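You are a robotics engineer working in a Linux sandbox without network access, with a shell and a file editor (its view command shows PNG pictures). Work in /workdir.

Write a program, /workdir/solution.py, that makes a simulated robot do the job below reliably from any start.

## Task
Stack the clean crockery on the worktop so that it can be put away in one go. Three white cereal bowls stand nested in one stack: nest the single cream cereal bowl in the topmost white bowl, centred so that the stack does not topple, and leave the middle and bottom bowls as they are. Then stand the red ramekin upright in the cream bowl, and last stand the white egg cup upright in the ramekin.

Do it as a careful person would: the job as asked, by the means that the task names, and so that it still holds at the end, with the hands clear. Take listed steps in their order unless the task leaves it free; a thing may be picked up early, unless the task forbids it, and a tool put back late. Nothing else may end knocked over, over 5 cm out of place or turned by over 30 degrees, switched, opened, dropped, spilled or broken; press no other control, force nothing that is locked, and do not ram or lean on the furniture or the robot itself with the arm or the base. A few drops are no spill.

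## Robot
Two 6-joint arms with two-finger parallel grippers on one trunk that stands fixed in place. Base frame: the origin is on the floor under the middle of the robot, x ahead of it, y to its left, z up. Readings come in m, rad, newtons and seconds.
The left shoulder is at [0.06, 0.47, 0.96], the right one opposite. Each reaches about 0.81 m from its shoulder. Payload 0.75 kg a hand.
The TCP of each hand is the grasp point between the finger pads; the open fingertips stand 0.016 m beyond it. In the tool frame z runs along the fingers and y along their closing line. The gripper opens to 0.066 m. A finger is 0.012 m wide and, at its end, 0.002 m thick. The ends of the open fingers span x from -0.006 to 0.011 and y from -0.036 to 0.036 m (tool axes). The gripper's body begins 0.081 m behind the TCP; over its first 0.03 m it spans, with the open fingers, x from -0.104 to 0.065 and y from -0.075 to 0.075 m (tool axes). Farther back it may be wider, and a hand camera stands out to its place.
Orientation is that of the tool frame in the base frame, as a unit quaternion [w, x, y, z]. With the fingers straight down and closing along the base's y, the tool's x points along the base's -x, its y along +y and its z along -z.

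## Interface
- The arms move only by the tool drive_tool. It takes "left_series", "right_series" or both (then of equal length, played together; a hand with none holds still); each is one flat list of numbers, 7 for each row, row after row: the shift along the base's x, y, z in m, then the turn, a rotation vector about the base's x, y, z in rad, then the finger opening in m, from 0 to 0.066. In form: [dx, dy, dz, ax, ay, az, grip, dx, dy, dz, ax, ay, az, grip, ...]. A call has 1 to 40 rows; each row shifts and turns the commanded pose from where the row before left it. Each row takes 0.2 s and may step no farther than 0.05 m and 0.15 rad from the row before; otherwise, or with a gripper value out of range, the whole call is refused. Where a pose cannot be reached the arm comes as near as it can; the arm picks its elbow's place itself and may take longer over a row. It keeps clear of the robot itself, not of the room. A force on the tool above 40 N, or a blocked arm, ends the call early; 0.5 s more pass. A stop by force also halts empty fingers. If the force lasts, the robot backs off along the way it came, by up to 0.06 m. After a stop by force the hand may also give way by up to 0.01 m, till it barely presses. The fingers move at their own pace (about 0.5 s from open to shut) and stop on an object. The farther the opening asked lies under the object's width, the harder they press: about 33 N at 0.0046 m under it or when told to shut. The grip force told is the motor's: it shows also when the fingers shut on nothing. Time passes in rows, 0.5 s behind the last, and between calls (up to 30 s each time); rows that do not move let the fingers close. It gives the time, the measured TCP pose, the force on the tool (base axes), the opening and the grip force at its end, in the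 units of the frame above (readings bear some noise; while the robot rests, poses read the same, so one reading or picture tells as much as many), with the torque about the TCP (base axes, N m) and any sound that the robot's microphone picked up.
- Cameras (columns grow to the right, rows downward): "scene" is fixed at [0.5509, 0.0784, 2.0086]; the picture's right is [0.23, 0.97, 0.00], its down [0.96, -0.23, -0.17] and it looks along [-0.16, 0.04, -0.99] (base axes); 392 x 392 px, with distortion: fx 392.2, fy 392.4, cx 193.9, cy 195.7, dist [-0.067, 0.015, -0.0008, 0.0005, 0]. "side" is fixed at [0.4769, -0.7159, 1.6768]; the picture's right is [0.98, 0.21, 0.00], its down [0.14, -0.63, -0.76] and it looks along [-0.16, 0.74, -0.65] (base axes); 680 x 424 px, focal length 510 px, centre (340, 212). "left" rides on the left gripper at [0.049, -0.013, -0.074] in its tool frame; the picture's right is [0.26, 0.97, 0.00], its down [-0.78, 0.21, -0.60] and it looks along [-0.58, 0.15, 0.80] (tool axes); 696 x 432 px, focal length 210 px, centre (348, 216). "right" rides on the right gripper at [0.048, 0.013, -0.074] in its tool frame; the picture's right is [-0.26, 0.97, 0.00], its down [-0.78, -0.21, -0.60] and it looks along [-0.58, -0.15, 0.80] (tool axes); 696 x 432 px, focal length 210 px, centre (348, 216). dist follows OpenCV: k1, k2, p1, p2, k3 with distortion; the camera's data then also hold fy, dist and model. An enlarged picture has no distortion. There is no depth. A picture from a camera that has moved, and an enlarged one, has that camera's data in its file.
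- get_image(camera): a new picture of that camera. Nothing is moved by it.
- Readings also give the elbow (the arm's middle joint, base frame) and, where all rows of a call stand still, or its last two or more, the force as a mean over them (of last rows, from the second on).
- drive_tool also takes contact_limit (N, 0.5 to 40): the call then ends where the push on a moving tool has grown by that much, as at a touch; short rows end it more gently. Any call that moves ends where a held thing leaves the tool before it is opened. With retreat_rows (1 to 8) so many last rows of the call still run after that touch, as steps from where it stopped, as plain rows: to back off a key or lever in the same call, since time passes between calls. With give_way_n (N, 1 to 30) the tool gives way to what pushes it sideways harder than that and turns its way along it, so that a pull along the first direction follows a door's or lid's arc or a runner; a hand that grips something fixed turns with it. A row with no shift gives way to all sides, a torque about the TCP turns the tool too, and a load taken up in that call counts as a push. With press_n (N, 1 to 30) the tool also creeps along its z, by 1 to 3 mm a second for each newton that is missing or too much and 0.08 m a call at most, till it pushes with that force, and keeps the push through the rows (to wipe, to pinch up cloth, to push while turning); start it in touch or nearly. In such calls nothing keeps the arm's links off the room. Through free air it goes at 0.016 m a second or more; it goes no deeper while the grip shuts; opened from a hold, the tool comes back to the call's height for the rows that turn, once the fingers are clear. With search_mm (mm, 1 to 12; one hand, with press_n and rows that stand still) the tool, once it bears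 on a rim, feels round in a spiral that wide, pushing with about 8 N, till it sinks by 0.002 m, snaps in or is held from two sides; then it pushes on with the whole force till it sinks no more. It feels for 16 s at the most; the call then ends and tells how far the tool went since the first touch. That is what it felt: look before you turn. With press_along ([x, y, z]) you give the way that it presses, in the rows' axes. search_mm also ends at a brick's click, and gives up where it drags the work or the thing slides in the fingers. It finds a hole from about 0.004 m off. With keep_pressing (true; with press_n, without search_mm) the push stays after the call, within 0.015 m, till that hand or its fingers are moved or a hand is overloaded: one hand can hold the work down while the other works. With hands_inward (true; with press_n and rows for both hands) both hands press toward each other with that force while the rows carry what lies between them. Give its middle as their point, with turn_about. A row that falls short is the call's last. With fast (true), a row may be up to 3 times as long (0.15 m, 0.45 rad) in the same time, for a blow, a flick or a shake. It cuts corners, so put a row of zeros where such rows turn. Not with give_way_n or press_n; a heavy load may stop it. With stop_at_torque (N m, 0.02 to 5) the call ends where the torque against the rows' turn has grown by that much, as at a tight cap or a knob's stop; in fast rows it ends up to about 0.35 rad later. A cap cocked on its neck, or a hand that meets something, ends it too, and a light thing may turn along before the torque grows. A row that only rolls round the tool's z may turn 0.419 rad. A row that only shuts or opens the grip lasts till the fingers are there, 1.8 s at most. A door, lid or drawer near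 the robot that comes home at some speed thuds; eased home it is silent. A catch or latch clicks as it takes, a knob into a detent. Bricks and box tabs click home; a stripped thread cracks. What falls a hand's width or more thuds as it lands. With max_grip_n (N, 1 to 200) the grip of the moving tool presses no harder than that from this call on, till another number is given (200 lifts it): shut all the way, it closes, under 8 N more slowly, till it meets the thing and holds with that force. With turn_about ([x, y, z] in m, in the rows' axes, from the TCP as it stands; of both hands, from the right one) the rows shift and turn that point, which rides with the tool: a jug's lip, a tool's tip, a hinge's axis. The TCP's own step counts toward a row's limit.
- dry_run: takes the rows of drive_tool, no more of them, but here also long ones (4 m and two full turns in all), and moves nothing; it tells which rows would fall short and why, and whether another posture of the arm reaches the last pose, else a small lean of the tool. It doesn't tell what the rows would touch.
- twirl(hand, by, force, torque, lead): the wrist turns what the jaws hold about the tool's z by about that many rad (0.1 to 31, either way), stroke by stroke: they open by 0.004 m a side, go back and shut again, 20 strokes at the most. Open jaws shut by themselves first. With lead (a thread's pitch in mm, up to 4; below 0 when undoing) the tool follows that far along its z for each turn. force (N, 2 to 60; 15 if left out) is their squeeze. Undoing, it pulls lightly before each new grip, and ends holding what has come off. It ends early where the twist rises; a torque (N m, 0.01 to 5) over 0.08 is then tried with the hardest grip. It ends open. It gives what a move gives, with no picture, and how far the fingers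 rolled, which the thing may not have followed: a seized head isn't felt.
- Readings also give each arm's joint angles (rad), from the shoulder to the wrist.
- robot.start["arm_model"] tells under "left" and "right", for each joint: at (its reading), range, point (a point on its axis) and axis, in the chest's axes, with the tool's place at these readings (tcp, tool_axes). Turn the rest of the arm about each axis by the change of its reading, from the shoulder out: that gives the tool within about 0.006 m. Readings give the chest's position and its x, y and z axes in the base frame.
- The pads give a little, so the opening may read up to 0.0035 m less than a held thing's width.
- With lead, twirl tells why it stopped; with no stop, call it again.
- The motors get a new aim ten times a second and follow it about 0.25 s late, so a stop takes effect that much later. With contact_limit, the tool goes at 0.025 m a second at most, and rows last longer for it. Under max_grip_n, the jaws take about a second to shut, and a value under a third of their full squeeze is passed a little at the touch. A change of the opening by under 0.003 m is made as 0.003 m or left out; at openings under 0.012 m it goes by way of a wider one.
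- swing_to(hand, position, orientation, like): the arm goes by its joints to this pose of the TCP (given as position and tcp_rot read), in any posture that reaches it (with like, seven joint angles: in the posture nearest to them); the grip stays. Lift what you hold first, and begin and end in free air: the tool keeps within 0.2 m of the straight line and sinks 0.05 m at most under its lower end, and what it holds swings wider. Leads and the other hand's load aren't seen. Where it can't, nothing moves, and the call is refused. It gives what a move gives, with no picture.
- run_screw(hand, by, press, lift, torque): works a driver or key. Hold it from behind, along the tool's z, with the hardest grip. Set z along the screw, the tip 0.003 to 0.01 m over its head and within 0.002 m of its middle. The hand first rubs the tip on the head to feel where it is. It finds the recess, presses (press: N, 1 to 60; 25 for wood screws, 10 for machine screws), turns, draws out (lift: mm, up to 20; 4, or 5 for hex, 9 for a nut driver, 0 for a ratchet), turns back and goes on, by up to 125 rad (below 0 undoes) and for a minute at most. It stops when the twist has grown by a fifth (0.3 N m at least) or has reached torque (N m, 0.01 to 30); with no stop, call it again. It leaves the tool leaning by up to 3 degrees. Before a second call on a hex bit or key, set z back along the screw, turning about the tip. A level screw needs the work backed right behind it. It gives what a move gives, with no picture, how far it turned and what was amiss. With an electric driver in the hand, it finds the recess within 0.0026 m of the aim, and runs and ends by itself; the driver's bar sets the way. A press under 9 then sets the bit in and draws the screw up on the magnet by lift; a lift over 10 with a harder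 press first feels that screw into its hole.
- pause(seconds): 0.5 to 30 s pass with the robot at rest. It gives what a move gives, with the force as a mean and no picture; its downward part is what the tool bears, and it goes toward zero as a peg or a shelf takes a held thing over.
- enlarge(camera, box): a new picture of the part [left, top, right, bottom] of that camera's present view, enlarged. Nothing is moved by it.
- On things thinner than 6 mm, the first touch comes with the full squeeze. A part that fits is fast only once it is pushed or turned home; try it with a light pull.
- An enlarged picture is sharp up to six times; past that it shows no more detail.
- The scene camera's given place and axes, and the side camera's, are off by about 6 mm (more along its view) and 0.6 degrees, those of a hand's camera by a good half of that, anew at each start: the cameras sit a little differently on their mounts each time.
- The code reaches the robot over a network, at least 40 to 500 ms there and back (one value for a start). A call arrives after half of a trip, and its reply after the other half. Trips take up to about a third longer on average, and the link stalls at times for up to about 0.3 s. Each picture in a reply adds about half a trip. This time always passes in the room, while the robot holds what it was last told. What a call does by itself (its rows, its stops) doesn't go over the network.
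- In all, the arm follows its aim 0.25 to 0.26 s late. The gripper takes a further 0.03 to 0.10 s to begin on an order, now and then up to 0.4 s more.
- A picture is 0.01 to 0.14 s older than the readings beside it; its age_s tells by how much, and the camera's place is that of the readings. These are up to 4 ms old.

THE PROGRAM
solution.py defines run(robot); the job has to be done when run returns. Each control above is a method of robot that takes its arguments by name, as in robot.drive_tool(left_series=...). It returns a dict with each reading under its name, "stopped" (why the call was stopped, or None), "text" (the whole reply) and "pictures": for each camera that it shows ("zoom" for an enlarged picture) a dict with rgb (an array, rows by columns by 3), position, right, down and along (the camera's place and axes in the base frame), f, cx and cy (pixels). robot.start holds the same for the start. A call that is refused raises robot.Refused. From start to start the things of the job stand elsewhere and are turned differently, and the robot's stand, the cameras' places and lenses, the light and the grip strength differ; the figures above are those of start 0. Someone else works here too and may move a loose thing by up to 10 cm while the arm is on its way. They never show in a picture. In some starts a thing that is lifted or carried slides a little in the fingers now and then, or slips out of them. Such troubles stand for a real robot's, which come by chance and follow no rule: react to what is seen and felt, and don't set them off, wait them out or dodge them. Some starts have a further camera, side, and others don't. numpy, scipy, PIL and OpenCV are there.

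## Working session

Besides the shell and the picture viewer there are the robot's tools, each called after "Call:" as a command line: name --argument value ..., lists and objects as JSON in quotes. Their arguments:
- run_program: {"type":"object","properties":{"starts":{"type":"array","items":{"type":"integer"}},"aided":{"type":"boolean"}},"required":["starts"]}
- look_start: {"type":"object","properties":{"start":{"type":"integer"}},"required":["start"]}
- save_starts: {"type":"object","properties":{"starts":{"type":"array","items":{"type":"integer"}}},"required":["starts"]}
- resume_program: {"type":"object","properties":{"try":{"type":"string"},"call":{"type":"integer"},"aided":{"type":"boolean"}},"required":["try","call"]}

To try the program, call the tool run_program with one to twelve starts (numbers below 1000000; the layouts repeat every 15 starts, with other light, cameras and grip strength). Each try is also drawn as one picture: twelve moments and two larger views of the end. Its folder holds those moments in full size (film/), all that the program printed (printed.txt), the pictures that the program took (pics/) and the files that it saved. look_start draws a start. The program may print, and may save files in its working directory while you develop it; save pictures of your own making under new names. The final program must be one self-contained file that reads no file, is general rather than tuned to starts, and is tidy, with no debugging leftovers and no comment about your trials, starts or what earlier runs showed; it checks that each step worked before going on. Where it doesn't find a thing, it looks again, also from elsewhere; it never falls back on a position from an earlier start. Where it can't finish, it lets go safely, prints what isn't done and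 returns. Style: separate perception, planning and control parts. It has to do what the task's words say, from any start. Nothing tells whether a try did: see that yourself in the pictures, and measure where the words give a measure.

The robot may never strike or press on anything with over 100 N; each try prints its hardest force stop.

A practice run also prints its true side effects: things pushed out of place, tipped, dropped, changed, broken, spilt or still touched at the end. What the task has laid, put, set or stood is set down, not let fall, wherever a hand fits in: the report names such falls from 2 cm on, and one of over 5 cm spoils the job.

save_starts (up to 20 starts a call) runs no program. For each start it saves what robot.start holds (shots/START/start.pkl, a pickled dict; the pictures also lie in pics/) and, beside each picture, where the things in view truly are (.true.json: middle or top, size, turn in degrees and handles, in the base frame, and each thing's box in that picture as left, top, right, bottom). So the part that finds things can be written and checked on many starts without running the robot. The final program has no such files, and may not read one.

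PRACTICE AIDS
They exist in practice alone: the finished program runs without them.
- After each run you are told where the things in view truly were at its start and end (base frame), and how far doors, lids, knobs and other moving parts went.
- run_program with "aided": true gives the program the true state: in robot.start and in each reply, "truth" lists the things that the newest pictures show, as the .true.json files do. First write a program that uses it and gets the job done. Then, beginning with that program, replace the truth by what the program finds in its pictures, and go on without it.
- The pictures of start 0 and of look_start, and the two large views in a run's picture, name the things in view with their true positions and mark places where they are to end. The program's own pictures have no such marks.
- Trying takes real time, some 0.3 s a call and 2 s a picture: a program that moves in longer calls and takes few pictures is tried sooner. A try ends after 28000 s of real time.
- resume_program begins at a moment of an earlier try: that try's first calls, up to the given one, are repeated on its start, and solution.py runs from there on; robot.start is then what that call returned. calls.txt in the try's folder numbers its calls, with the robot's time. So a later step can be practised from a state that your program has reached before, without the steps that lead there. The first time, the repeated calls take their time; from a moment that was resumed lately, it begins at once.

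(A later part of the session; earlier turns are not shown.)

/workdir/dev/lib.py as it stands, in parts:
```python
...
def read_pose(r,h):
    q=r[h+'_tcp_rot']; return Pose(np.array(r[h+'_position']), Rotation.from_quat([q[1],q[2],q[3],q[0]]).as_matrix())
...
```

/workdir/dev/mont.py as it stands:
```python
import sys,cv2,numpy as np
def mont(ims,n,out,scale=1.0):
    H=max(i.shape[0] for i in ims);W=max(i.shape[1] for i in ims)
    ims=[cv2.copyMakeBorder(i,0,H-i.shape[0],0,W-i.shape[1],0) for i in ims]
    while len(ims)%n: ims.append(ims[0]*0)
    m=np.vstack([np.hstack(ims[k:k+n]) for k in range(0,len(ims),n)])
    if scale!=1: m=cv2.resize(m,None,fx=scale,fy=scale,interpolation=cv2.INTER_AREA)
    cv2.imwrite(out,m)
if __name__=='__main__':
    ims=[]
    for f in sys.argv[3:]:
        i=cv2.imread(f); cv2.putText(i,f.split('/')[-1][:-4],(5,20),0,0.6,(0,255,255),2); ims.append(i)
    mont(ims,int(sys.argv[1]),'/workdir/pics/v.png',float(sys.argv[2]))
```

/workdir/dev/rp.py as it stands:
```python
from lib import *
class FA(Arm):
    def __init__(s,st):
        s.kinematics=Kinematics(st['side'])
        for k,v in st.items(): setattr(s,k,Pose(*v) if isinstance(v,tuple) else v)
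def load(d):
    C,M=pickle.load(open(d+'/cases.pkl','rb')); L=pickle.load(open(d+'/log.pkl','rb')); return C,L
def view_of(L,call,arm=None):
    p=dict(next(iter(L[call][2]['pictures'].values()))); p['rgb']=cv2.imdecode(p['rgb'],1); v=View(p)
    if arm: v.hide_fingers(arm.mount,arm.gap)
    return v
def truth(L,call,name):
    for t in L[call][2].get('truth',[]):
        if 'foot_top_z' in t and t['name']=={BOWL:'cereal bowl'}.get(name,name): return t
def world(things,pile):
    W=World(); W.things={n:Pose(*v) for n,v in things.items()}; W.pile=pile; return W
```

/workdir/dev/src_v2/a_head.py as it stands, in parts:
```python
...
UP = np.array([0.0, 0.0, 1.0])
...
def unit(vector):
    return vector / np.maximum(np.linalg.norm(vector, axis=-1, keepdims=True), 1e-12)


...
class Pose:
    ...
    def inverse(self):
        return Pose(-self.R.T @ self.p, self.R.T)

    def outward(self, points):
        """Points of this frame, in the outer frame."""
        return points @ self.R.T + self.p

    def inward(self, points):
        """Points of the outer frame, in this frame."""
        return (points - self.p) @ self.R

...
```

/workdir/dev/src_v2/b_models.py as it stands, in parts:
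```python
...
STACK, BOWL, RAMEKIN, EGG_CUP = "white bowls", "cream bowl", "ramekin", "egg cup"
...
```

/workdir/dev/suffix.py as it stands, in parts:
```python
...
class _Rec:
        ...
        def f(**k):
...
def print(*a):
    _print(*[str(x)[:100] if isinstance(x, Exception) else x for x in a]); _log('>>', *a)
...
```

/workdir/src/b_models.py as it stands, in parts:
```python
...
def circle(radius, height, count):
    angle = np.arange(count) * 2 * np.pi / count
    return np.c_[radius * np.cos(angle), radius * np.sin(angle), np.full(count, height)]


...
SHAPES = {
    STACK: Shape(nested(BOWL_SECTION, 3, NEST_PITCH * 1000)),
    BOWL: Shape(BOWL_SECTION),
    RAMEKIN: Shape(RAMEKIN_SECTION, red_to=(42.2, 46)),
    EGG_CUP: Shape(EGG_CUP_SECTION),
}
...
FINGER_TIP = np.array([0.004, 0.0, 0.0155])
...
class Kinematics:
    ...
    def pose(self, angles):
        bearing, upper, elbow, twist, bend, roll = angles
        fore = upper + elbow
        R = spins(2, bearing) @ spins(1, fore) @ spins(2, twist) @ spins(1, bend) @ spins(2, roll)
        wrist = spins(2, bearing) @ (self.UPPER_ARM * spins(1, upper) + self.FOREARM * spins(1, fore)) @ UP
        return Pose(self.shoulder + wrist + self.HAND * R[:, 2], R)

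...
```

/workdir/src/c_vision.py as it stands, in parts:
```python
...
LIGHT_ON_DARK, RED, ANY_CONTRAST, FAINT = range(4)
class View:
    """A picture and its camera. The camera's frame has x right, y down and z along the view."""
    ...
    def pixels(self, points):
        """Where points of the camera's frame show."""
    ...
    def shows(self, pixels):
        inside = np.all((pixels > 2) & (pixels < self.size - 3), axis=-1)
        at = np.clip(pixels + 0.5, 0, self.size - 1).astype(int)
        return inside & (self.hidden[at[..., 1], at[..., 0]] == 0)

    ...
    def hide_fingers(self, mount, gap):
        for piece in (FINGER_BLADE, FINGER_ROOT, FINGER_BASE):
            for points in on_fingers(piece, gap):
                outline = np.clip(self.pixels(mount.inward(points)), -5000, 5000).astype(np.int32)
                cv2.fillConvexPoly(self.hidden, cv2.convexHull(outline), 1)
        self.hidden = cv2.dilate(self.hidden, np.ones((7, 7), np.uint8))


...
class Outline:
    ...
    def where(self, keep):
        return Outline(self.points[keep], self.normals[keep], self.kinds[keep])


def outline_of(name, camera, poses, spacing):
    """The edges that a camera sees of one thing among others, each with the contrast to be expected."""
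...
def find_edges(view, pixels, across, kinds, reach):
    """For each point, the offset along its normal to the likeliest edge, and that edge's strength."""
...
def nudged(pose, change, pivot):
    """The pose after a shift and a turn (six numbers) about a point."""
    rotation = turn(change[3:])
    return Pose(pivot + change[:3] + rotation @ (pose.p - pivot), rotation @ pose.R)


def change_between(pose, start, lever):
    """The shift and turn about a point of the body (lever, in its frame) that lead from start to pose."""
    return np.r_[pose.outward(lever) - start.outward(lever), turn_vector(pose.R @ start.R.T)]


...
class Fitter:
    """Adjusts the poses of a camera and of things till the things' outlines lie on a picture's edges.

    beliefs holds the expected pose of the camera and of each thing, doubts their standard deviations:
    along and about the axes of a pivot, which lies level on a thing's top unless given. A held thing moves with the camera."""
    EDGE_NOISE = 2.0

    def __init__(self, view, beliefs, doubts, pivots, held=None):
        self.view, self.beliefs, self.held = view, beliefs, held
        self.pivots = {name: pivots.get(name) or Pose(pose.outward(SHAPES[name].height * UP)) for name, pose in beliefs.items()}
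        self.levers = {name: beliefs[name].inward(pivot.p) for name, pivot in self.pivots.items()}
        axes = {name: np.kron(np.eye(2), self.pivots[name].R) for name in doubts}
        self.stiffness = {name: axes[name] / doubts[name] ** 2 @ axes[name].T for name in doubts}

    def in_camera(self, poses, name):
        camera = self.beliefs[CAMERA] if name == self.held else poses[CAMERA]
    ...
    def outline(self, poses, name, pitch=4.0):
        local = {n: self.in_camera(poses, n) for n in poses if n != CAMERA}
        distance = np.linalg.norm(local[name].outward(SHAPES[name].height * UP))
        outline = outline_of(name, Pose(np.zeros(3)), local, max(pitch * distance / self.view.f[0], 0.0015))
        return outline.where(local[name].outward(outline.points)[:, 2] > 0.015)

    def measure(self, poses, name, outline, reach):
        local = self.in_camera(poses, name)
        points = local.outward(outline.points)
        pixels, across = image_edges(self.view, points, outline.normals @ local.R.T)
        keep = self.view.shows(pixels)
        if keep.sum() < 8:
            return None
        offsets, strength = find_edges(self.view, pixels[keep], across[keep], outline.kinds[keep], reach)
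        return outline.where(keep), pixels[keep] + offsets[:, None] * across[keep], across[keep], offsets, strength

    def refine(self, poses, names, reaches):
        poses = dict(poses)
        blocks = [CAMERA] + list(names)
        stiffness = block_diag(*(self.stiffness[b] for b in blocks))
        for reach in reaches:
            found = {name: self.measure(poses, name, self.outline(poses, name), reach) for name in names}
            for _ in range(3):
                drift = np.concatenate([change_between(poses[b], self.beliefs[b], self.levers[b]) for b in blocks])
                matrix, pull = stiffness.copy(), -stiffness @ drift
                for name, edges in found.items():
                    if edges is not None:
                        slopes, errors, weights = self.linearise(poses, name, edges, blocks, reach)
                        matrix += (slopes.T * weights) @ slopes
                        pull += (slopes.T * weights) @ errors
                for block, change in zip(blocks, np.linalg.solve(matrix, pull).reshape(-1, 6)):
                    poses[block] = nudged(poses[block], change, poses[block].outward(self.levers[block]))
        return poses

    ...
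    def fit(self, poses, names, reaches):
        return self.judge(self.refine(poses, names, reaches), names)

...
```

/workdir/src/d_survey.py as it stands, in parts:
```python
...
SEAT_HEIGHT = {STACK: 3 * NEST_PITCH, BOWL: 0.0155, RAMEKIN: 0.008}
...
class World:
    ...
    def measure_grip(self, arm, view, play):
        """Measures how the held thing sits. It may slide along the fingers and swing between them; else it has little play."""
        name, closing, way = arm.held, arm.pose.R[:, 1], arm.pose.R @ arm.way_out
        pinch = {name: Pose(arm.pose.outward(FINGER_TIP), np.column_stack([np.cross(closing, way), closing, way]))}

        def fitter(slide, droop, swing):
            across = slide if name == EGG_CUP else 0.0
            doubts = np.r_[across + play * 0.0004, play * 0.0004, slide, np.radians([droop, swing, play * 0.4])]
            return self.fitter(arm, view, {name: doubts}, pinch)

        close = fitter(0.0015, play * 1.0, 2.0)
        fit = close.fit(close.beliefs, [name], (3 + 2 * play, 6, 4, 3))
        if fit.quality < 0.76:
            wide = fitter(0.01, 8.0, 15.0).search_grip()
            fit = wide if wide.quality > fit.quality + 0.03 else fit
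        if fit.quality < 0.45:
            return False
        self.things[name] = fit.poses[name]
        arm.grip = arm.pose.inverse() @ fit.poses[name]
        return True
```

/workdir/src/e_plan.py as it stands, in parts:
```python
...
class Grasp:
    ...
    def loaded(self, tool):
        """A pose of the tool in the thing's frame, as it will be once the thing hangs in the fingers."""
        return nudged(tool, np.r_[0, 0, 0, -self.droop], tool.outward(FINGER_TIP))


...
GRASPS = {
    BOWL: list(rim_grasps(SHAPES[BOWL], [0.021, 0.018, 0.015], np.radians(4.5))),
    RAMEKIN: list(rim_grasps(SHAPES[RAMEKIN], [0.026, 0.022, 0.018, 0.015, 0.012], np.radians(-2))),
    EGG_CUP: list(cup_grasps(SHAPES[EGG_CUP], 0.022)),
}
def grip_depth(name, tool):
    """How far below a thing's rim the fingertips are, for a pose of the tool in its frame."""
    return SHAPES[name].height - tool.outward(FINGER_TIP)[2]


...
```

View /workdir/pics/v.png

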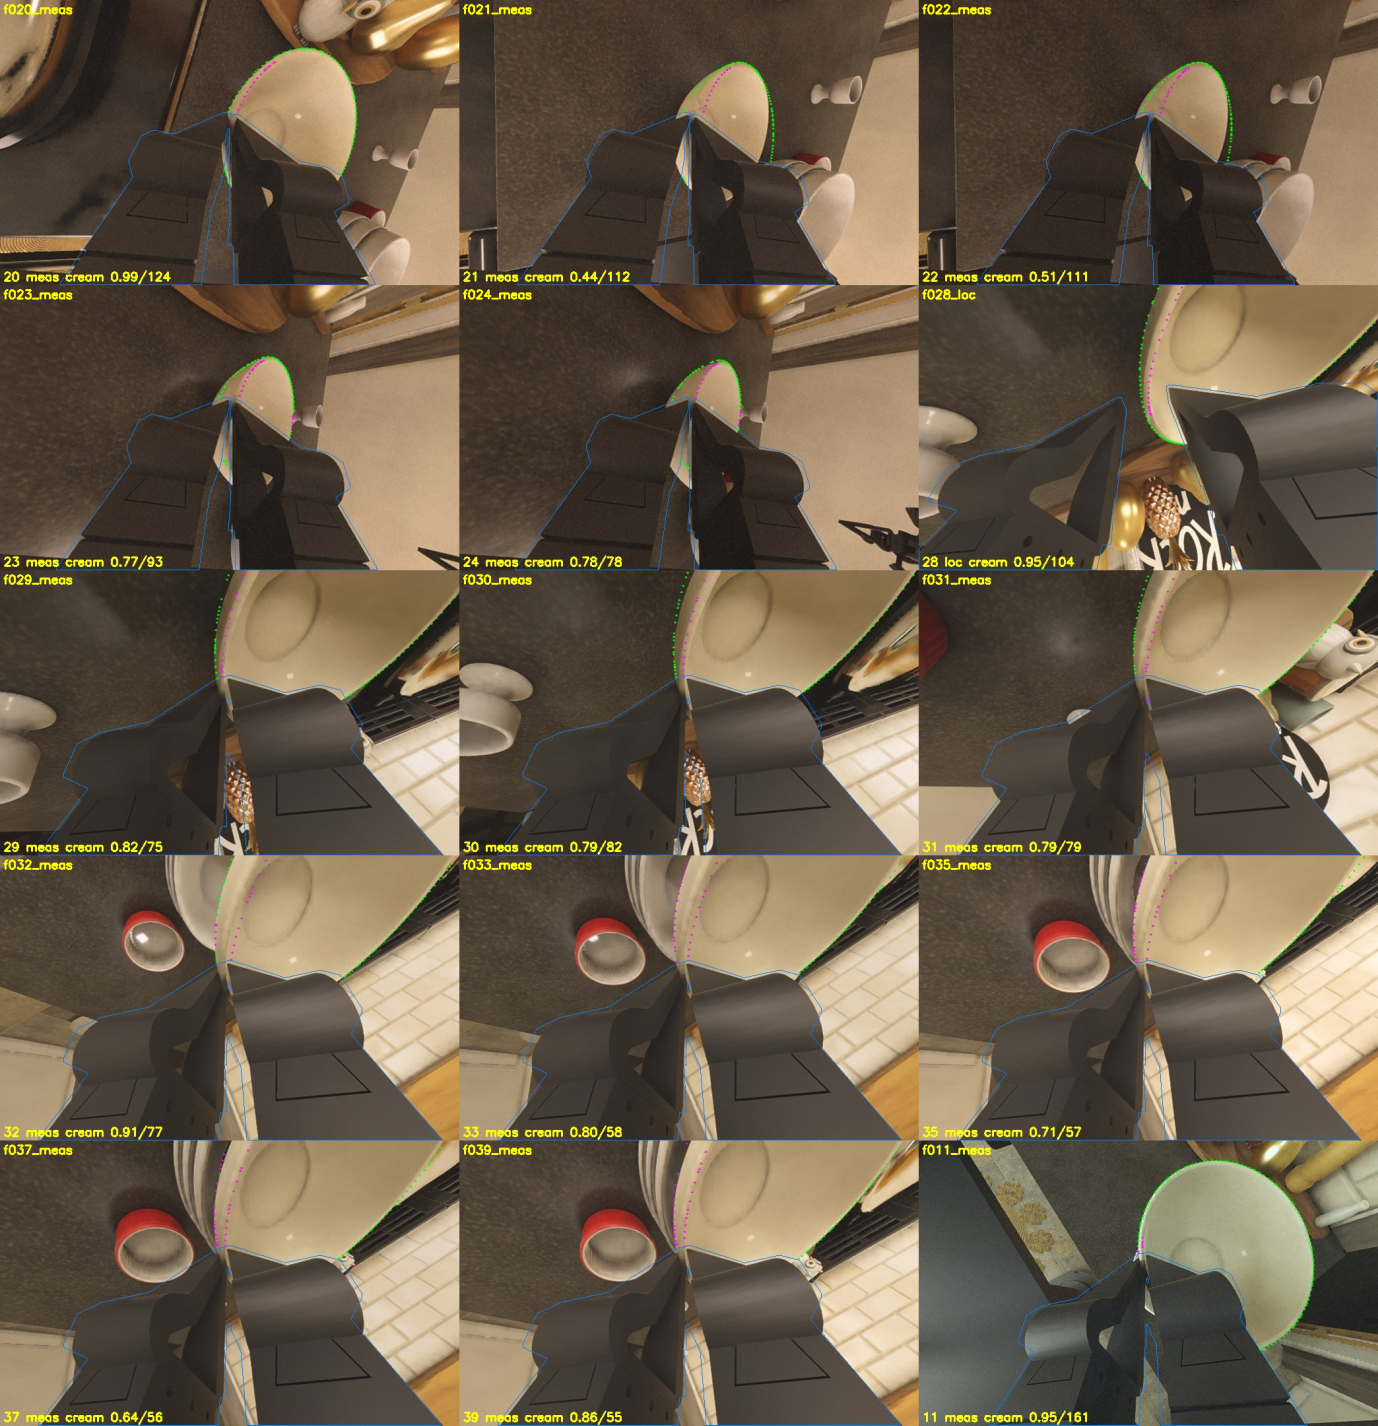

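```bash
cd /workdir/dev && cat > t15.py <<'E'
from lib import *
r=pickle.load(open('../shots/0/start.pkl','rb'))
for side in ('right',):
  v=View(r['pictures'][side]); m=read_pose(r,side).inverse()@v.pose; v.hide_fingers(m,0.004)
  for name in (BOWL,RAMEKIN):
    for g in GRASPS[name]:
        d=grip_depth(name,g.tool)*1e3
        if g.opening==0.018 or abs(d-18)>1: continue
        cam=g.loaded(g.tool)@m; res=[]
        for h in (0.085,0.03,0.004):
            poses={name:Pose(np.zeros(3))}
            if name==BOWL: poses[STACK]=Pose(-(SEAT_HEIGHT[STACK]+h)*UP)
            else: poses[BOWL]=Pose(-(SEAT_HEIGHT[BOWL]+h)*UP)
            for n in poses:
                o=outline_of(n,cam,poses,0.004); k=v.shows(v.pixels(cam.inward(poses[n].outward(o.points))))
                if n!=name or h==0.085: res.append(int(np.where(o.kinds==ANY_CONTRAST,.25,1)[k].sum()))
        rim=circle(SHAPES[name].radius,SHAPES[name].height,36)
        ray=cam.p-SHAPES[name].height*UP
        print(name[:5],f"skew {np.degrees(np.arcsin(-g.tool.R[:, 0] @ g.way)):+.0f} elev {np.degrees(np.arcsin(unit(ray)[2])):.0f} rim {v.shows(v.pixels(cam.inward(rim))).sum()*10}",res)
E
python3 t15.py
```

```text
cream skew +50 elev 0 rim 160 [72, 30, 45, 48]
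cream skew +40 elev 7 rim 150 [54, 34, 51, 50]
cream skew +30 elev 13 rim 150 [59, 48, 53, 54]
cream skew +20 elev 19 rim 180 [72, 67, 68, 70]
cream skew +10 elev 24 rim 210 [79, 90, 88, 83]
cream skew +0 elev 28 rim 200 [79, 131, 121, 103]
cream skew -10 elev 30 rim 220 [77, 112, 98, 97]
cream skew -20 elev 32 rim 190 [72, 90, 78, 76]
cream skew -30 elev 32 rim 190 [74, 68, 62, 60]
cream skew -40 elev 31 rim 180 [72, 47, 49, 49]
cream skew -50 elev 29 rim 180 [70, 24, 27, 34]
cream skew -50 elev 38 rim 280 [100, 6, 6, 6]
cream skew -40 elev 40 rim 270 [97, 6, 9, 11]
cream skew -30 elev 42 rim 190 [69, 22, 25, 25]
cream skew -20 elev 41 rim 170 [60, 42, 38, 40]
cream skew -10 elev 39 rim 140 [49, 58, 64, 64]
cream skew +0 elev 36 rim 130 [38, 78, 79, 67]
cream skew +10 elev 31 rim 120 [38, 78, 65, 61]
cream skew +20 elev 26 rim 120 [38, 56, 54, 56]
cream skew +30 elev 19 rim 120 [44, 43, 52, 54]
cream skew +40 elev 12 rim 150 [52, 32, 44, 49]
cream skew +50 elev 4 rim 150 [57, 27, 37, 49]
ramek skew +50 elev 3 rim 150 [82, 40, 56, 51]
ramek skew +40 elev 12 rim 170 [87, 46, 52, 59]
ramek skew +30 elev 21 rim 170 [85, 51, 50, 68]
ramek skew +20 elev 29 rim 180 [89, 54, 60, 62]
ramek skew +10 elev 37 rim 180 [89, 50, 53, 46]
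ramek skew +0 elev 45 rim 180 [91, 61, 58, 56]
ramek skew -10 elev 50 rim 180 [93, 54, 76, 58]
ramek skew -20 elev 54 rim 180 [86, 47, 77, 62]
ramek skew -30 elev 55 rim 190 [84, 40, 76, 80]
ramek skew -40 elev 52 rim 210 [84, 32, 69, 83]
ramek skew -50 elev 48 rim 210 [83, 22, 51, 89]
ramek skew -50 elev 58 rim 250 [107, 3, 95, 58]
ramek skew -40 elev 65 rim 240 [100, 14, 95, 53]
ramek skew -30 elev 69 rim 230 [94, 22, 78, 52]
ramek skew -20 elev 67 rim 220 [95, 40, 59, 46]
ramek skew -10 elev 61 rim 210 [92, 44, 51, 45]
ramek skew +0 elev 53 rim 210 [99, 35, 49, 40]
ramek skew +10 elev 44 rim 200 [109, 34, 38, 37]
ramek skew +20 elev 34 rim 190 [97, 33, 35, 38]
ramek skew +30 elev 24 rim 190 [84, 31, 33, 43]
ramek skew +40 elev 14 rim 180 [81, 29, 34, 48]
ramek skew +50 elev 4 rim 190 [73, 27, 40, 44]
```

```bash
cd /workdir/dev && python3 - <<'E'
from rp import *
C,L=load('../runs/009_start29'); ims=[]
for kind,n,call,st,things,pile,args in C:
    if n in (28,29,33) and kind in('grip','locate') and (kind=='grip' or n==28):
        v=view_of(L,call); im=(np.clip(v.rgb/255,0,1)**0.6*255).astype(np.uint8)[:220,280:,::-1]; ims.append(cv2.resize(im,None,fx=1.6,fy=1.6))
C,L=load('../runs/009_start6')
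for kind,n,call,st,things,pile,args in C:
    if n==11 and kind=='grip':
        v=view_of(L,call); im=(np.clip(v.rgb/255,0,1)**0.6*255).astype(np.uint8)[20:240,280:,::-1]; ims.append(cv2.resize(im,None,fx=1.6,fy=1.6))
mont(ims,2,'../pics/v.png')
E
```

```text
(no output)
```

View /workdir/pics/v.png

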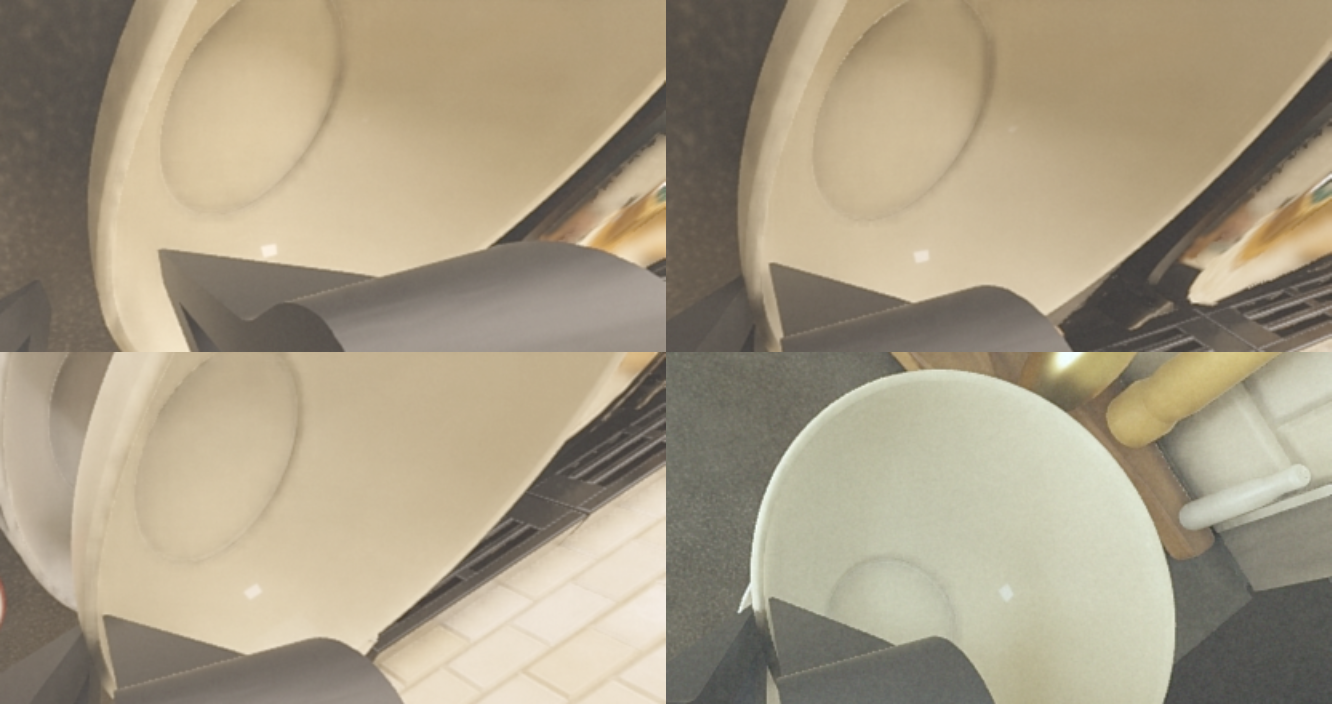

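```bash
cd /workdir && python3 - <<'E'
s=open('src/c_vision.py').read()
old=s[s.index("        offsets, strength = find_edges(self.view, pixels[keep], across[keep]"):s.index("    def refine(self")]
new='''        pixels, across = pixels[keep], across[keep]
        scale = np.maximum(self.CLOSE_UP / np.linalg.norm(points[keep], axis=1, keepdims=True), 1)
        offsets, strength = find_edges(self.view, pixels, across * scale, outline.kinds[keep], reach)
        return outline.where(keep), pixels + offsets[:, None] * across * scale, across / scale, offsets, strength

'''
s=s.replace(old,new)
s=s.replace('''    EDGE_NOISE = 2.0
''','''    EDGE_NOISE = 2.0
    CLOSE_UP = 0.09
''')
s=s.replace('''which lies level on a thing's top unless given. A held thing moves with the camera."""''','''which lies level on a thing's top unless given. A held thing moves with the camera.
    Edges nearer than CLOSE_UP are allowed more pixels of error."""''')
open('src/c_vision.py','w').write(s)
s=open('src/d_survey.py').read()
s=s.replace("wide.quality > fit.quality + 0.03","wide.quality > fit.quality + 0.08")
open('src/d_survey.py','w').write(s)
E
cat > dev/t13.py <<'E'
from rp import *
fits=[]
oj=Fitter.judge
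def j(s,p,n): f=oj(s,p,n); fits.append(f); return f
Fitter.judge=j
V='-v' in sys.argv
for d in [a for a in sys.argv[1:] if a!='-v']:
    C,L=load(d); k=0; last=None; out=[]; worst=0
    for kind,n,call,st,things,pile,args in C:
        if kind=='survey': continue
        if not (kind=='grip' or kind=='measure' and st['held']==args[0]):
            if not st['held']: k=0
            continue
        arm=FA(st); W=world(things,pile); name=arm.held; v=view_of(L,call,arm)
        if k==0:
            tool=arm.grip.inverse(); tip=tool.outward(FINGER_TIP); r=unit(tip*[1,1,0]); w=UP if name!=BOWL else unit(UP+0.25*r)
            way=tool.R.T@w; way[1]=0; way=unit(way); out.append('\n  '+name[:5])
        else: arm.grip=last
        if k==1 and name!=EGG_CUP:
            tool=arm.grip.inverse(); droop=-np.radians(4.5 if name==BOWL else -2)*np.cross(UP,r)
            arm.grip=nudged(tool,np.r_[0,0,0,-droop],tool.outward(FINGER_TIP)).inverse()
        arm.way_out=way; was=arm.grip; fits.clear()
        ok=W.measure_grip(arm,v,4 if k<2 else 1); last=arm.grip; k+=1
        c=change_between(arm.grip,was,was.inward(FINGER_TIP)); t=truth(L,call,name); p=arm.pose@arm.grip
        ez=(p.outward(SHAPES[name].height/2*UP)[2]-t['centre'][2])*1e3 if t else 0; et=np.degrees(p.tilt)-(t['tilt'] if t else 0)
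        if V or len(fits)>1 or abs(ez)>3.5 or abs(et)>2.5:
            out.append(f"P{n}:{fits[0].quality:.2f}"+(f">{max(f.quality for f in fits[1:]):.2f}" if len(fits)>1 else '')+('' if ok else ' FAIL')+f" {np.linalg.norm(c[:3])*1e3:.0f}/{np.degrees(np.linalg.norm(c[3:])):.0f} d{grip_depth(name,arm.grip.inverse())*1e3:.0f} e{ez:+.0f}/{et:+.0f}|")
    print(d[-11:],' '.join(o for i,o in enumerate(out) if o[0]!='\n' or (i+1<len(out) and out[i+1][0]!='\n')),flush=True)
E
cd dev; (python3 t13.py ../runs/009_* ../runs/007_* > /tmp/a.txt & python3 t13.py ../runs/008_* > /tmp/b.txt; wait); cat /tmp/a.txt /tmp/b.txt
```

```text
009_start20 
  cream P8:0.74>0.76 0/1 d17 e+1/-1| 
  egg c P39:0.75>0.89 6/5 d13 e-0/-2| P41:0.16>0.82 5/1 d18 e-1/-2| P43:0.65>0.65 0/0 d18 e+0/-2| P44:0.68>0.69 0/0 d18 e-0/-3| P45:0.69>0.69 0/0 d18 e+0/-3| P46:0.73>0.73 0/0 d18 e+1/-3|
009_start26 
  cream P11:0.06>0.94 3/6 d11 e-0/+0| 
  cream P18:0.30>0.94 1/6 d13 e-0/+0| 
  ramek P44:0.79 0/0 d11 e+5/-1| P49:0.66>0.69 0/1 d9 e+0/-0|
009_start28 
  cream P21:0.62>0.61 0/0 d14 e-2/+0| P22:0.25>0.58 2/1 d11 e-0/+1| P23:0.57>0.59 0/0 d11 e-0/+1| 
  ramek P39:0.75>0.75 0/0 d22 e-0/-1| 
  egg c P53:0.75>0.77 0/0 d22 e+0/-1|
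009_start29 
  cream P8:0.35>0.93 9/1 d4 e+1/+0| P11:0.17>0.85 2/14 d6 e+3/+0| P12:0.18>0.87 2/5 d7 e+6/+1| 
  cream P21:0.10>0.44 FAIL 0/0 d17 e+32/-17| P22:0.08>0.48 0/20 d17 e+14/+3| P23:0.08>0.68 21/6 d1 e-1/-2| P24:0.12>0.67 10/6 d-6 e-5/-2| 
  cream P29:0.68>0.74 0/2 d19 e-0/+0| P30:0.63>0.71 4/3 d16 e-2/-0| P31:0.66>0.64 0/0 d16 e-1/-1| P32:0.69>0.69 0/0 d16 e-1/+1| P33:0.28>0.71 3/1 d13 e-0/-2| P35:0.62>0.61 0/0 d13 e-0/-3| P36:0.60>0.60 0/0 d13 e-0/-2| P37:0.55>0.55 0/0 d13 e-0/-1| P38:0.66>0.68 0/0 d13 e+2/-1| P39:0.70>0.70 0/0 d13 e+1/-0| 
  ramek P52:0.41>0.93 7/1 d14 e-2/+1| 
  egg c P67:0.73>0.74 0/0 d20 e-0/-0| P68:0.75>0.75 0/0 d20 e-3/-1| P70:0.75>0.75 0/0 d20 e-2/-1|
/009_start6 
  cream P66:0.31>0.92 5/2 d8 e-1/+0| 
  egg c P95:0.70>0.70 0/0 d21 e+1/+0|
/009_start9 
  cream P11:0.53>0.85 0/3 d14 e-2/-0| 
  ramek P24:0.29>0.83 10/2 d12 e+1/-1|
/007_start0 
  cream P8:0.87 0/0 d16 e-4/+0| 
  ramek P25:0.68>0.68 0/0 d23 e+0/-1| 
  egg c P37:0.69>0.67 0/0 d19 e-2/-2| P38:0.72>0.71 0/0 d19 e-1/-2| P39:0.70>0.69 0/0 d19 e-1/-3| P40:0.69>0.71 0/0 d20 e-1/-3|
/007_start1 
  cream P11:0.86 0/0 d19 e+0/-3| 
  egg c P40:0.69>0.69 0/0 d19 e-0/-1| P41:0.67>0.69 0/0 d19 e+1/-1| P42:0.72>0.73 0/0 d19 e+1/-2| P43:0.72>0.73 0/0 d19 e+1/-1|
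007_start11 
  ramek P23:0.74>0.76 0/2 d14 e-0/+0| P26:0.69>0.75 0/0 d14 e+2/+1| P27:0.68>0.70 0/0 d14 e+2/+0| P28:0.60>0.60 0/0 d14 e+3/+0| 
  egg c P43:0.76>0.75 0/0 d16 e+1/-1|
007_start13 
  cream P5:0.73>0.73 2/1 d15 e-0/+0| P7:0.65>0.64 0/0 d15 e-1/+1| P8:0.71>0.71 0/0 d15 e-0/+0| P11:0.75>0.76 0/0 d15 e-1/+0| 
  egg c P39:0.75>0.79 0/0 d20 e-1/+0|
/007_start3 
  ramek P38:0.67>0.67 0/0 d17 e+1/+0| 
  egg c P48:0.15>0.79 6/5 d25 e-2/+2| P49:0.76>0.81 0/0 d25 e-1/+3| P50:0.19>0.83 8/5 d33 e-0/-0| P52:0.74>0.73 0/0 d32 e+1/-1| P53:0.75>0.75 0/0 d33 e+1/-1| P54:0.73>0.73 0/0 d33 e+1/-1|
/007_start7 
  cream P12:0.86 0/0 d15 e-4/+0| 
  egg c P36:0.84 0/0 d16 e-4/-1| P37:0.81 0/0 d16 e-3/-3| P38:0.81 0/0 d16 e-2/-3| P39:0.80 0/0 d16 e-2/-3|
008_start17 
  egg c P37:0.68>0.65 0/0 d19 e+0/-2| P38:0.70>0.72 0/0 d19 e+0/-2| P39:0.68>0.72 0/0 d19 e+1/-2| P40:0.67>0.71 0/0 d20 e+2/-3|
008_start19 
  cream P9:0.36>0.88 4/2 d10 e-5/-1| P10:0.89 0/0 d10 e-5/-0| P11:0.89 0/0 d10 e-5/+1| P12:0.83 0/0 d10 e-5/-0| P13:0.84 0/0 d10 e-5/-0| 
  ramek P26:0.76>0.78 0/1 d25 e-2/+0| P27:0.75>0.75 0/0 d24 e-2/-0| 
  egg c P40:0.76>0.79 0/0 d20 e-2/-1|
008_start20 
  ramek P19:0.15>0.87 13/3 d9 e-0/+1|
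008_start21 
  cream P9:0.52>0.53 1/2 d18 e+1/-2| P10:0.50>0.70 0/2 d18 e-1/-0| 
  egg c P41:0.75>0.77 0/0 d23 e-1/-1|
008_start23 
  cream P7:0.23>0.88 2/1 d16 e-2/+0| P11:0.89 0/0 d16 e-4/+0| 
  egg c P35:0.66>0.74 1/3 d19 e-3/+1| P36:0.75>0.70 0/0 d19 e-3/-0| P37:0.74>0.71 0/0 d19 e-3/-0| P38:0.71>0.68 0/0 d19 e-3/-1|
008_start24 
008_start25 
  ramek P24:0.75>0.75 0/0 d25 e+0/-1| 
  egg c P34:0.72>0.72 0/0 d20 e-1/-1|
008_start27 
008_start29 
  cream P8:0.10>0.89 3/6 d12 e+3/+1|
008_start30 
  ramek P25:0.67>0.68 0/1 d19 e-1/-0| 
  egg c P34:0.73>0.71 0/0 d17 e-0/-2| P35:0.77 0/0 d17 e-2/-3| P36:0.67>0.68 0/0 d17 e-3/-2| P37:0.69>0.70 0/0 d17 e-3/-3| P38:0.67>0.68 0/0 d17 e-2/-4| P39:0.68>0.70 0/0 d18 e-1/-4|
008_start31 
  cream P7:0.76>0.76 0/0 d18 e-3/+0| 
  egg c P39:0.70>0.71 1/0 d16 e+1/-3| P40:0.67>0.68 0/0 d16 e-0/-2| P41:0.61>0.63 0/0 d16 e-1/-1| P42:0.68>0.68 0/0 d16 e+0/-1| P43:0.69>0.68 0/0 d16 e+1/-1|
008_start34 
  cream P7:0.85 1/0 d17 e-4/+1| P10:0.81 0/0 d17 e-4/-1| P11:0.79 0/0 d17 e-4/-2| 
  ramek P18:0.62>0.81 2/1 d26 e+0/-0| P24:0.67>0.67 0/0 d26 e-0/-1| 
  egg c P35:0.75>0.75 0/0 d20 e-2/-1|
```

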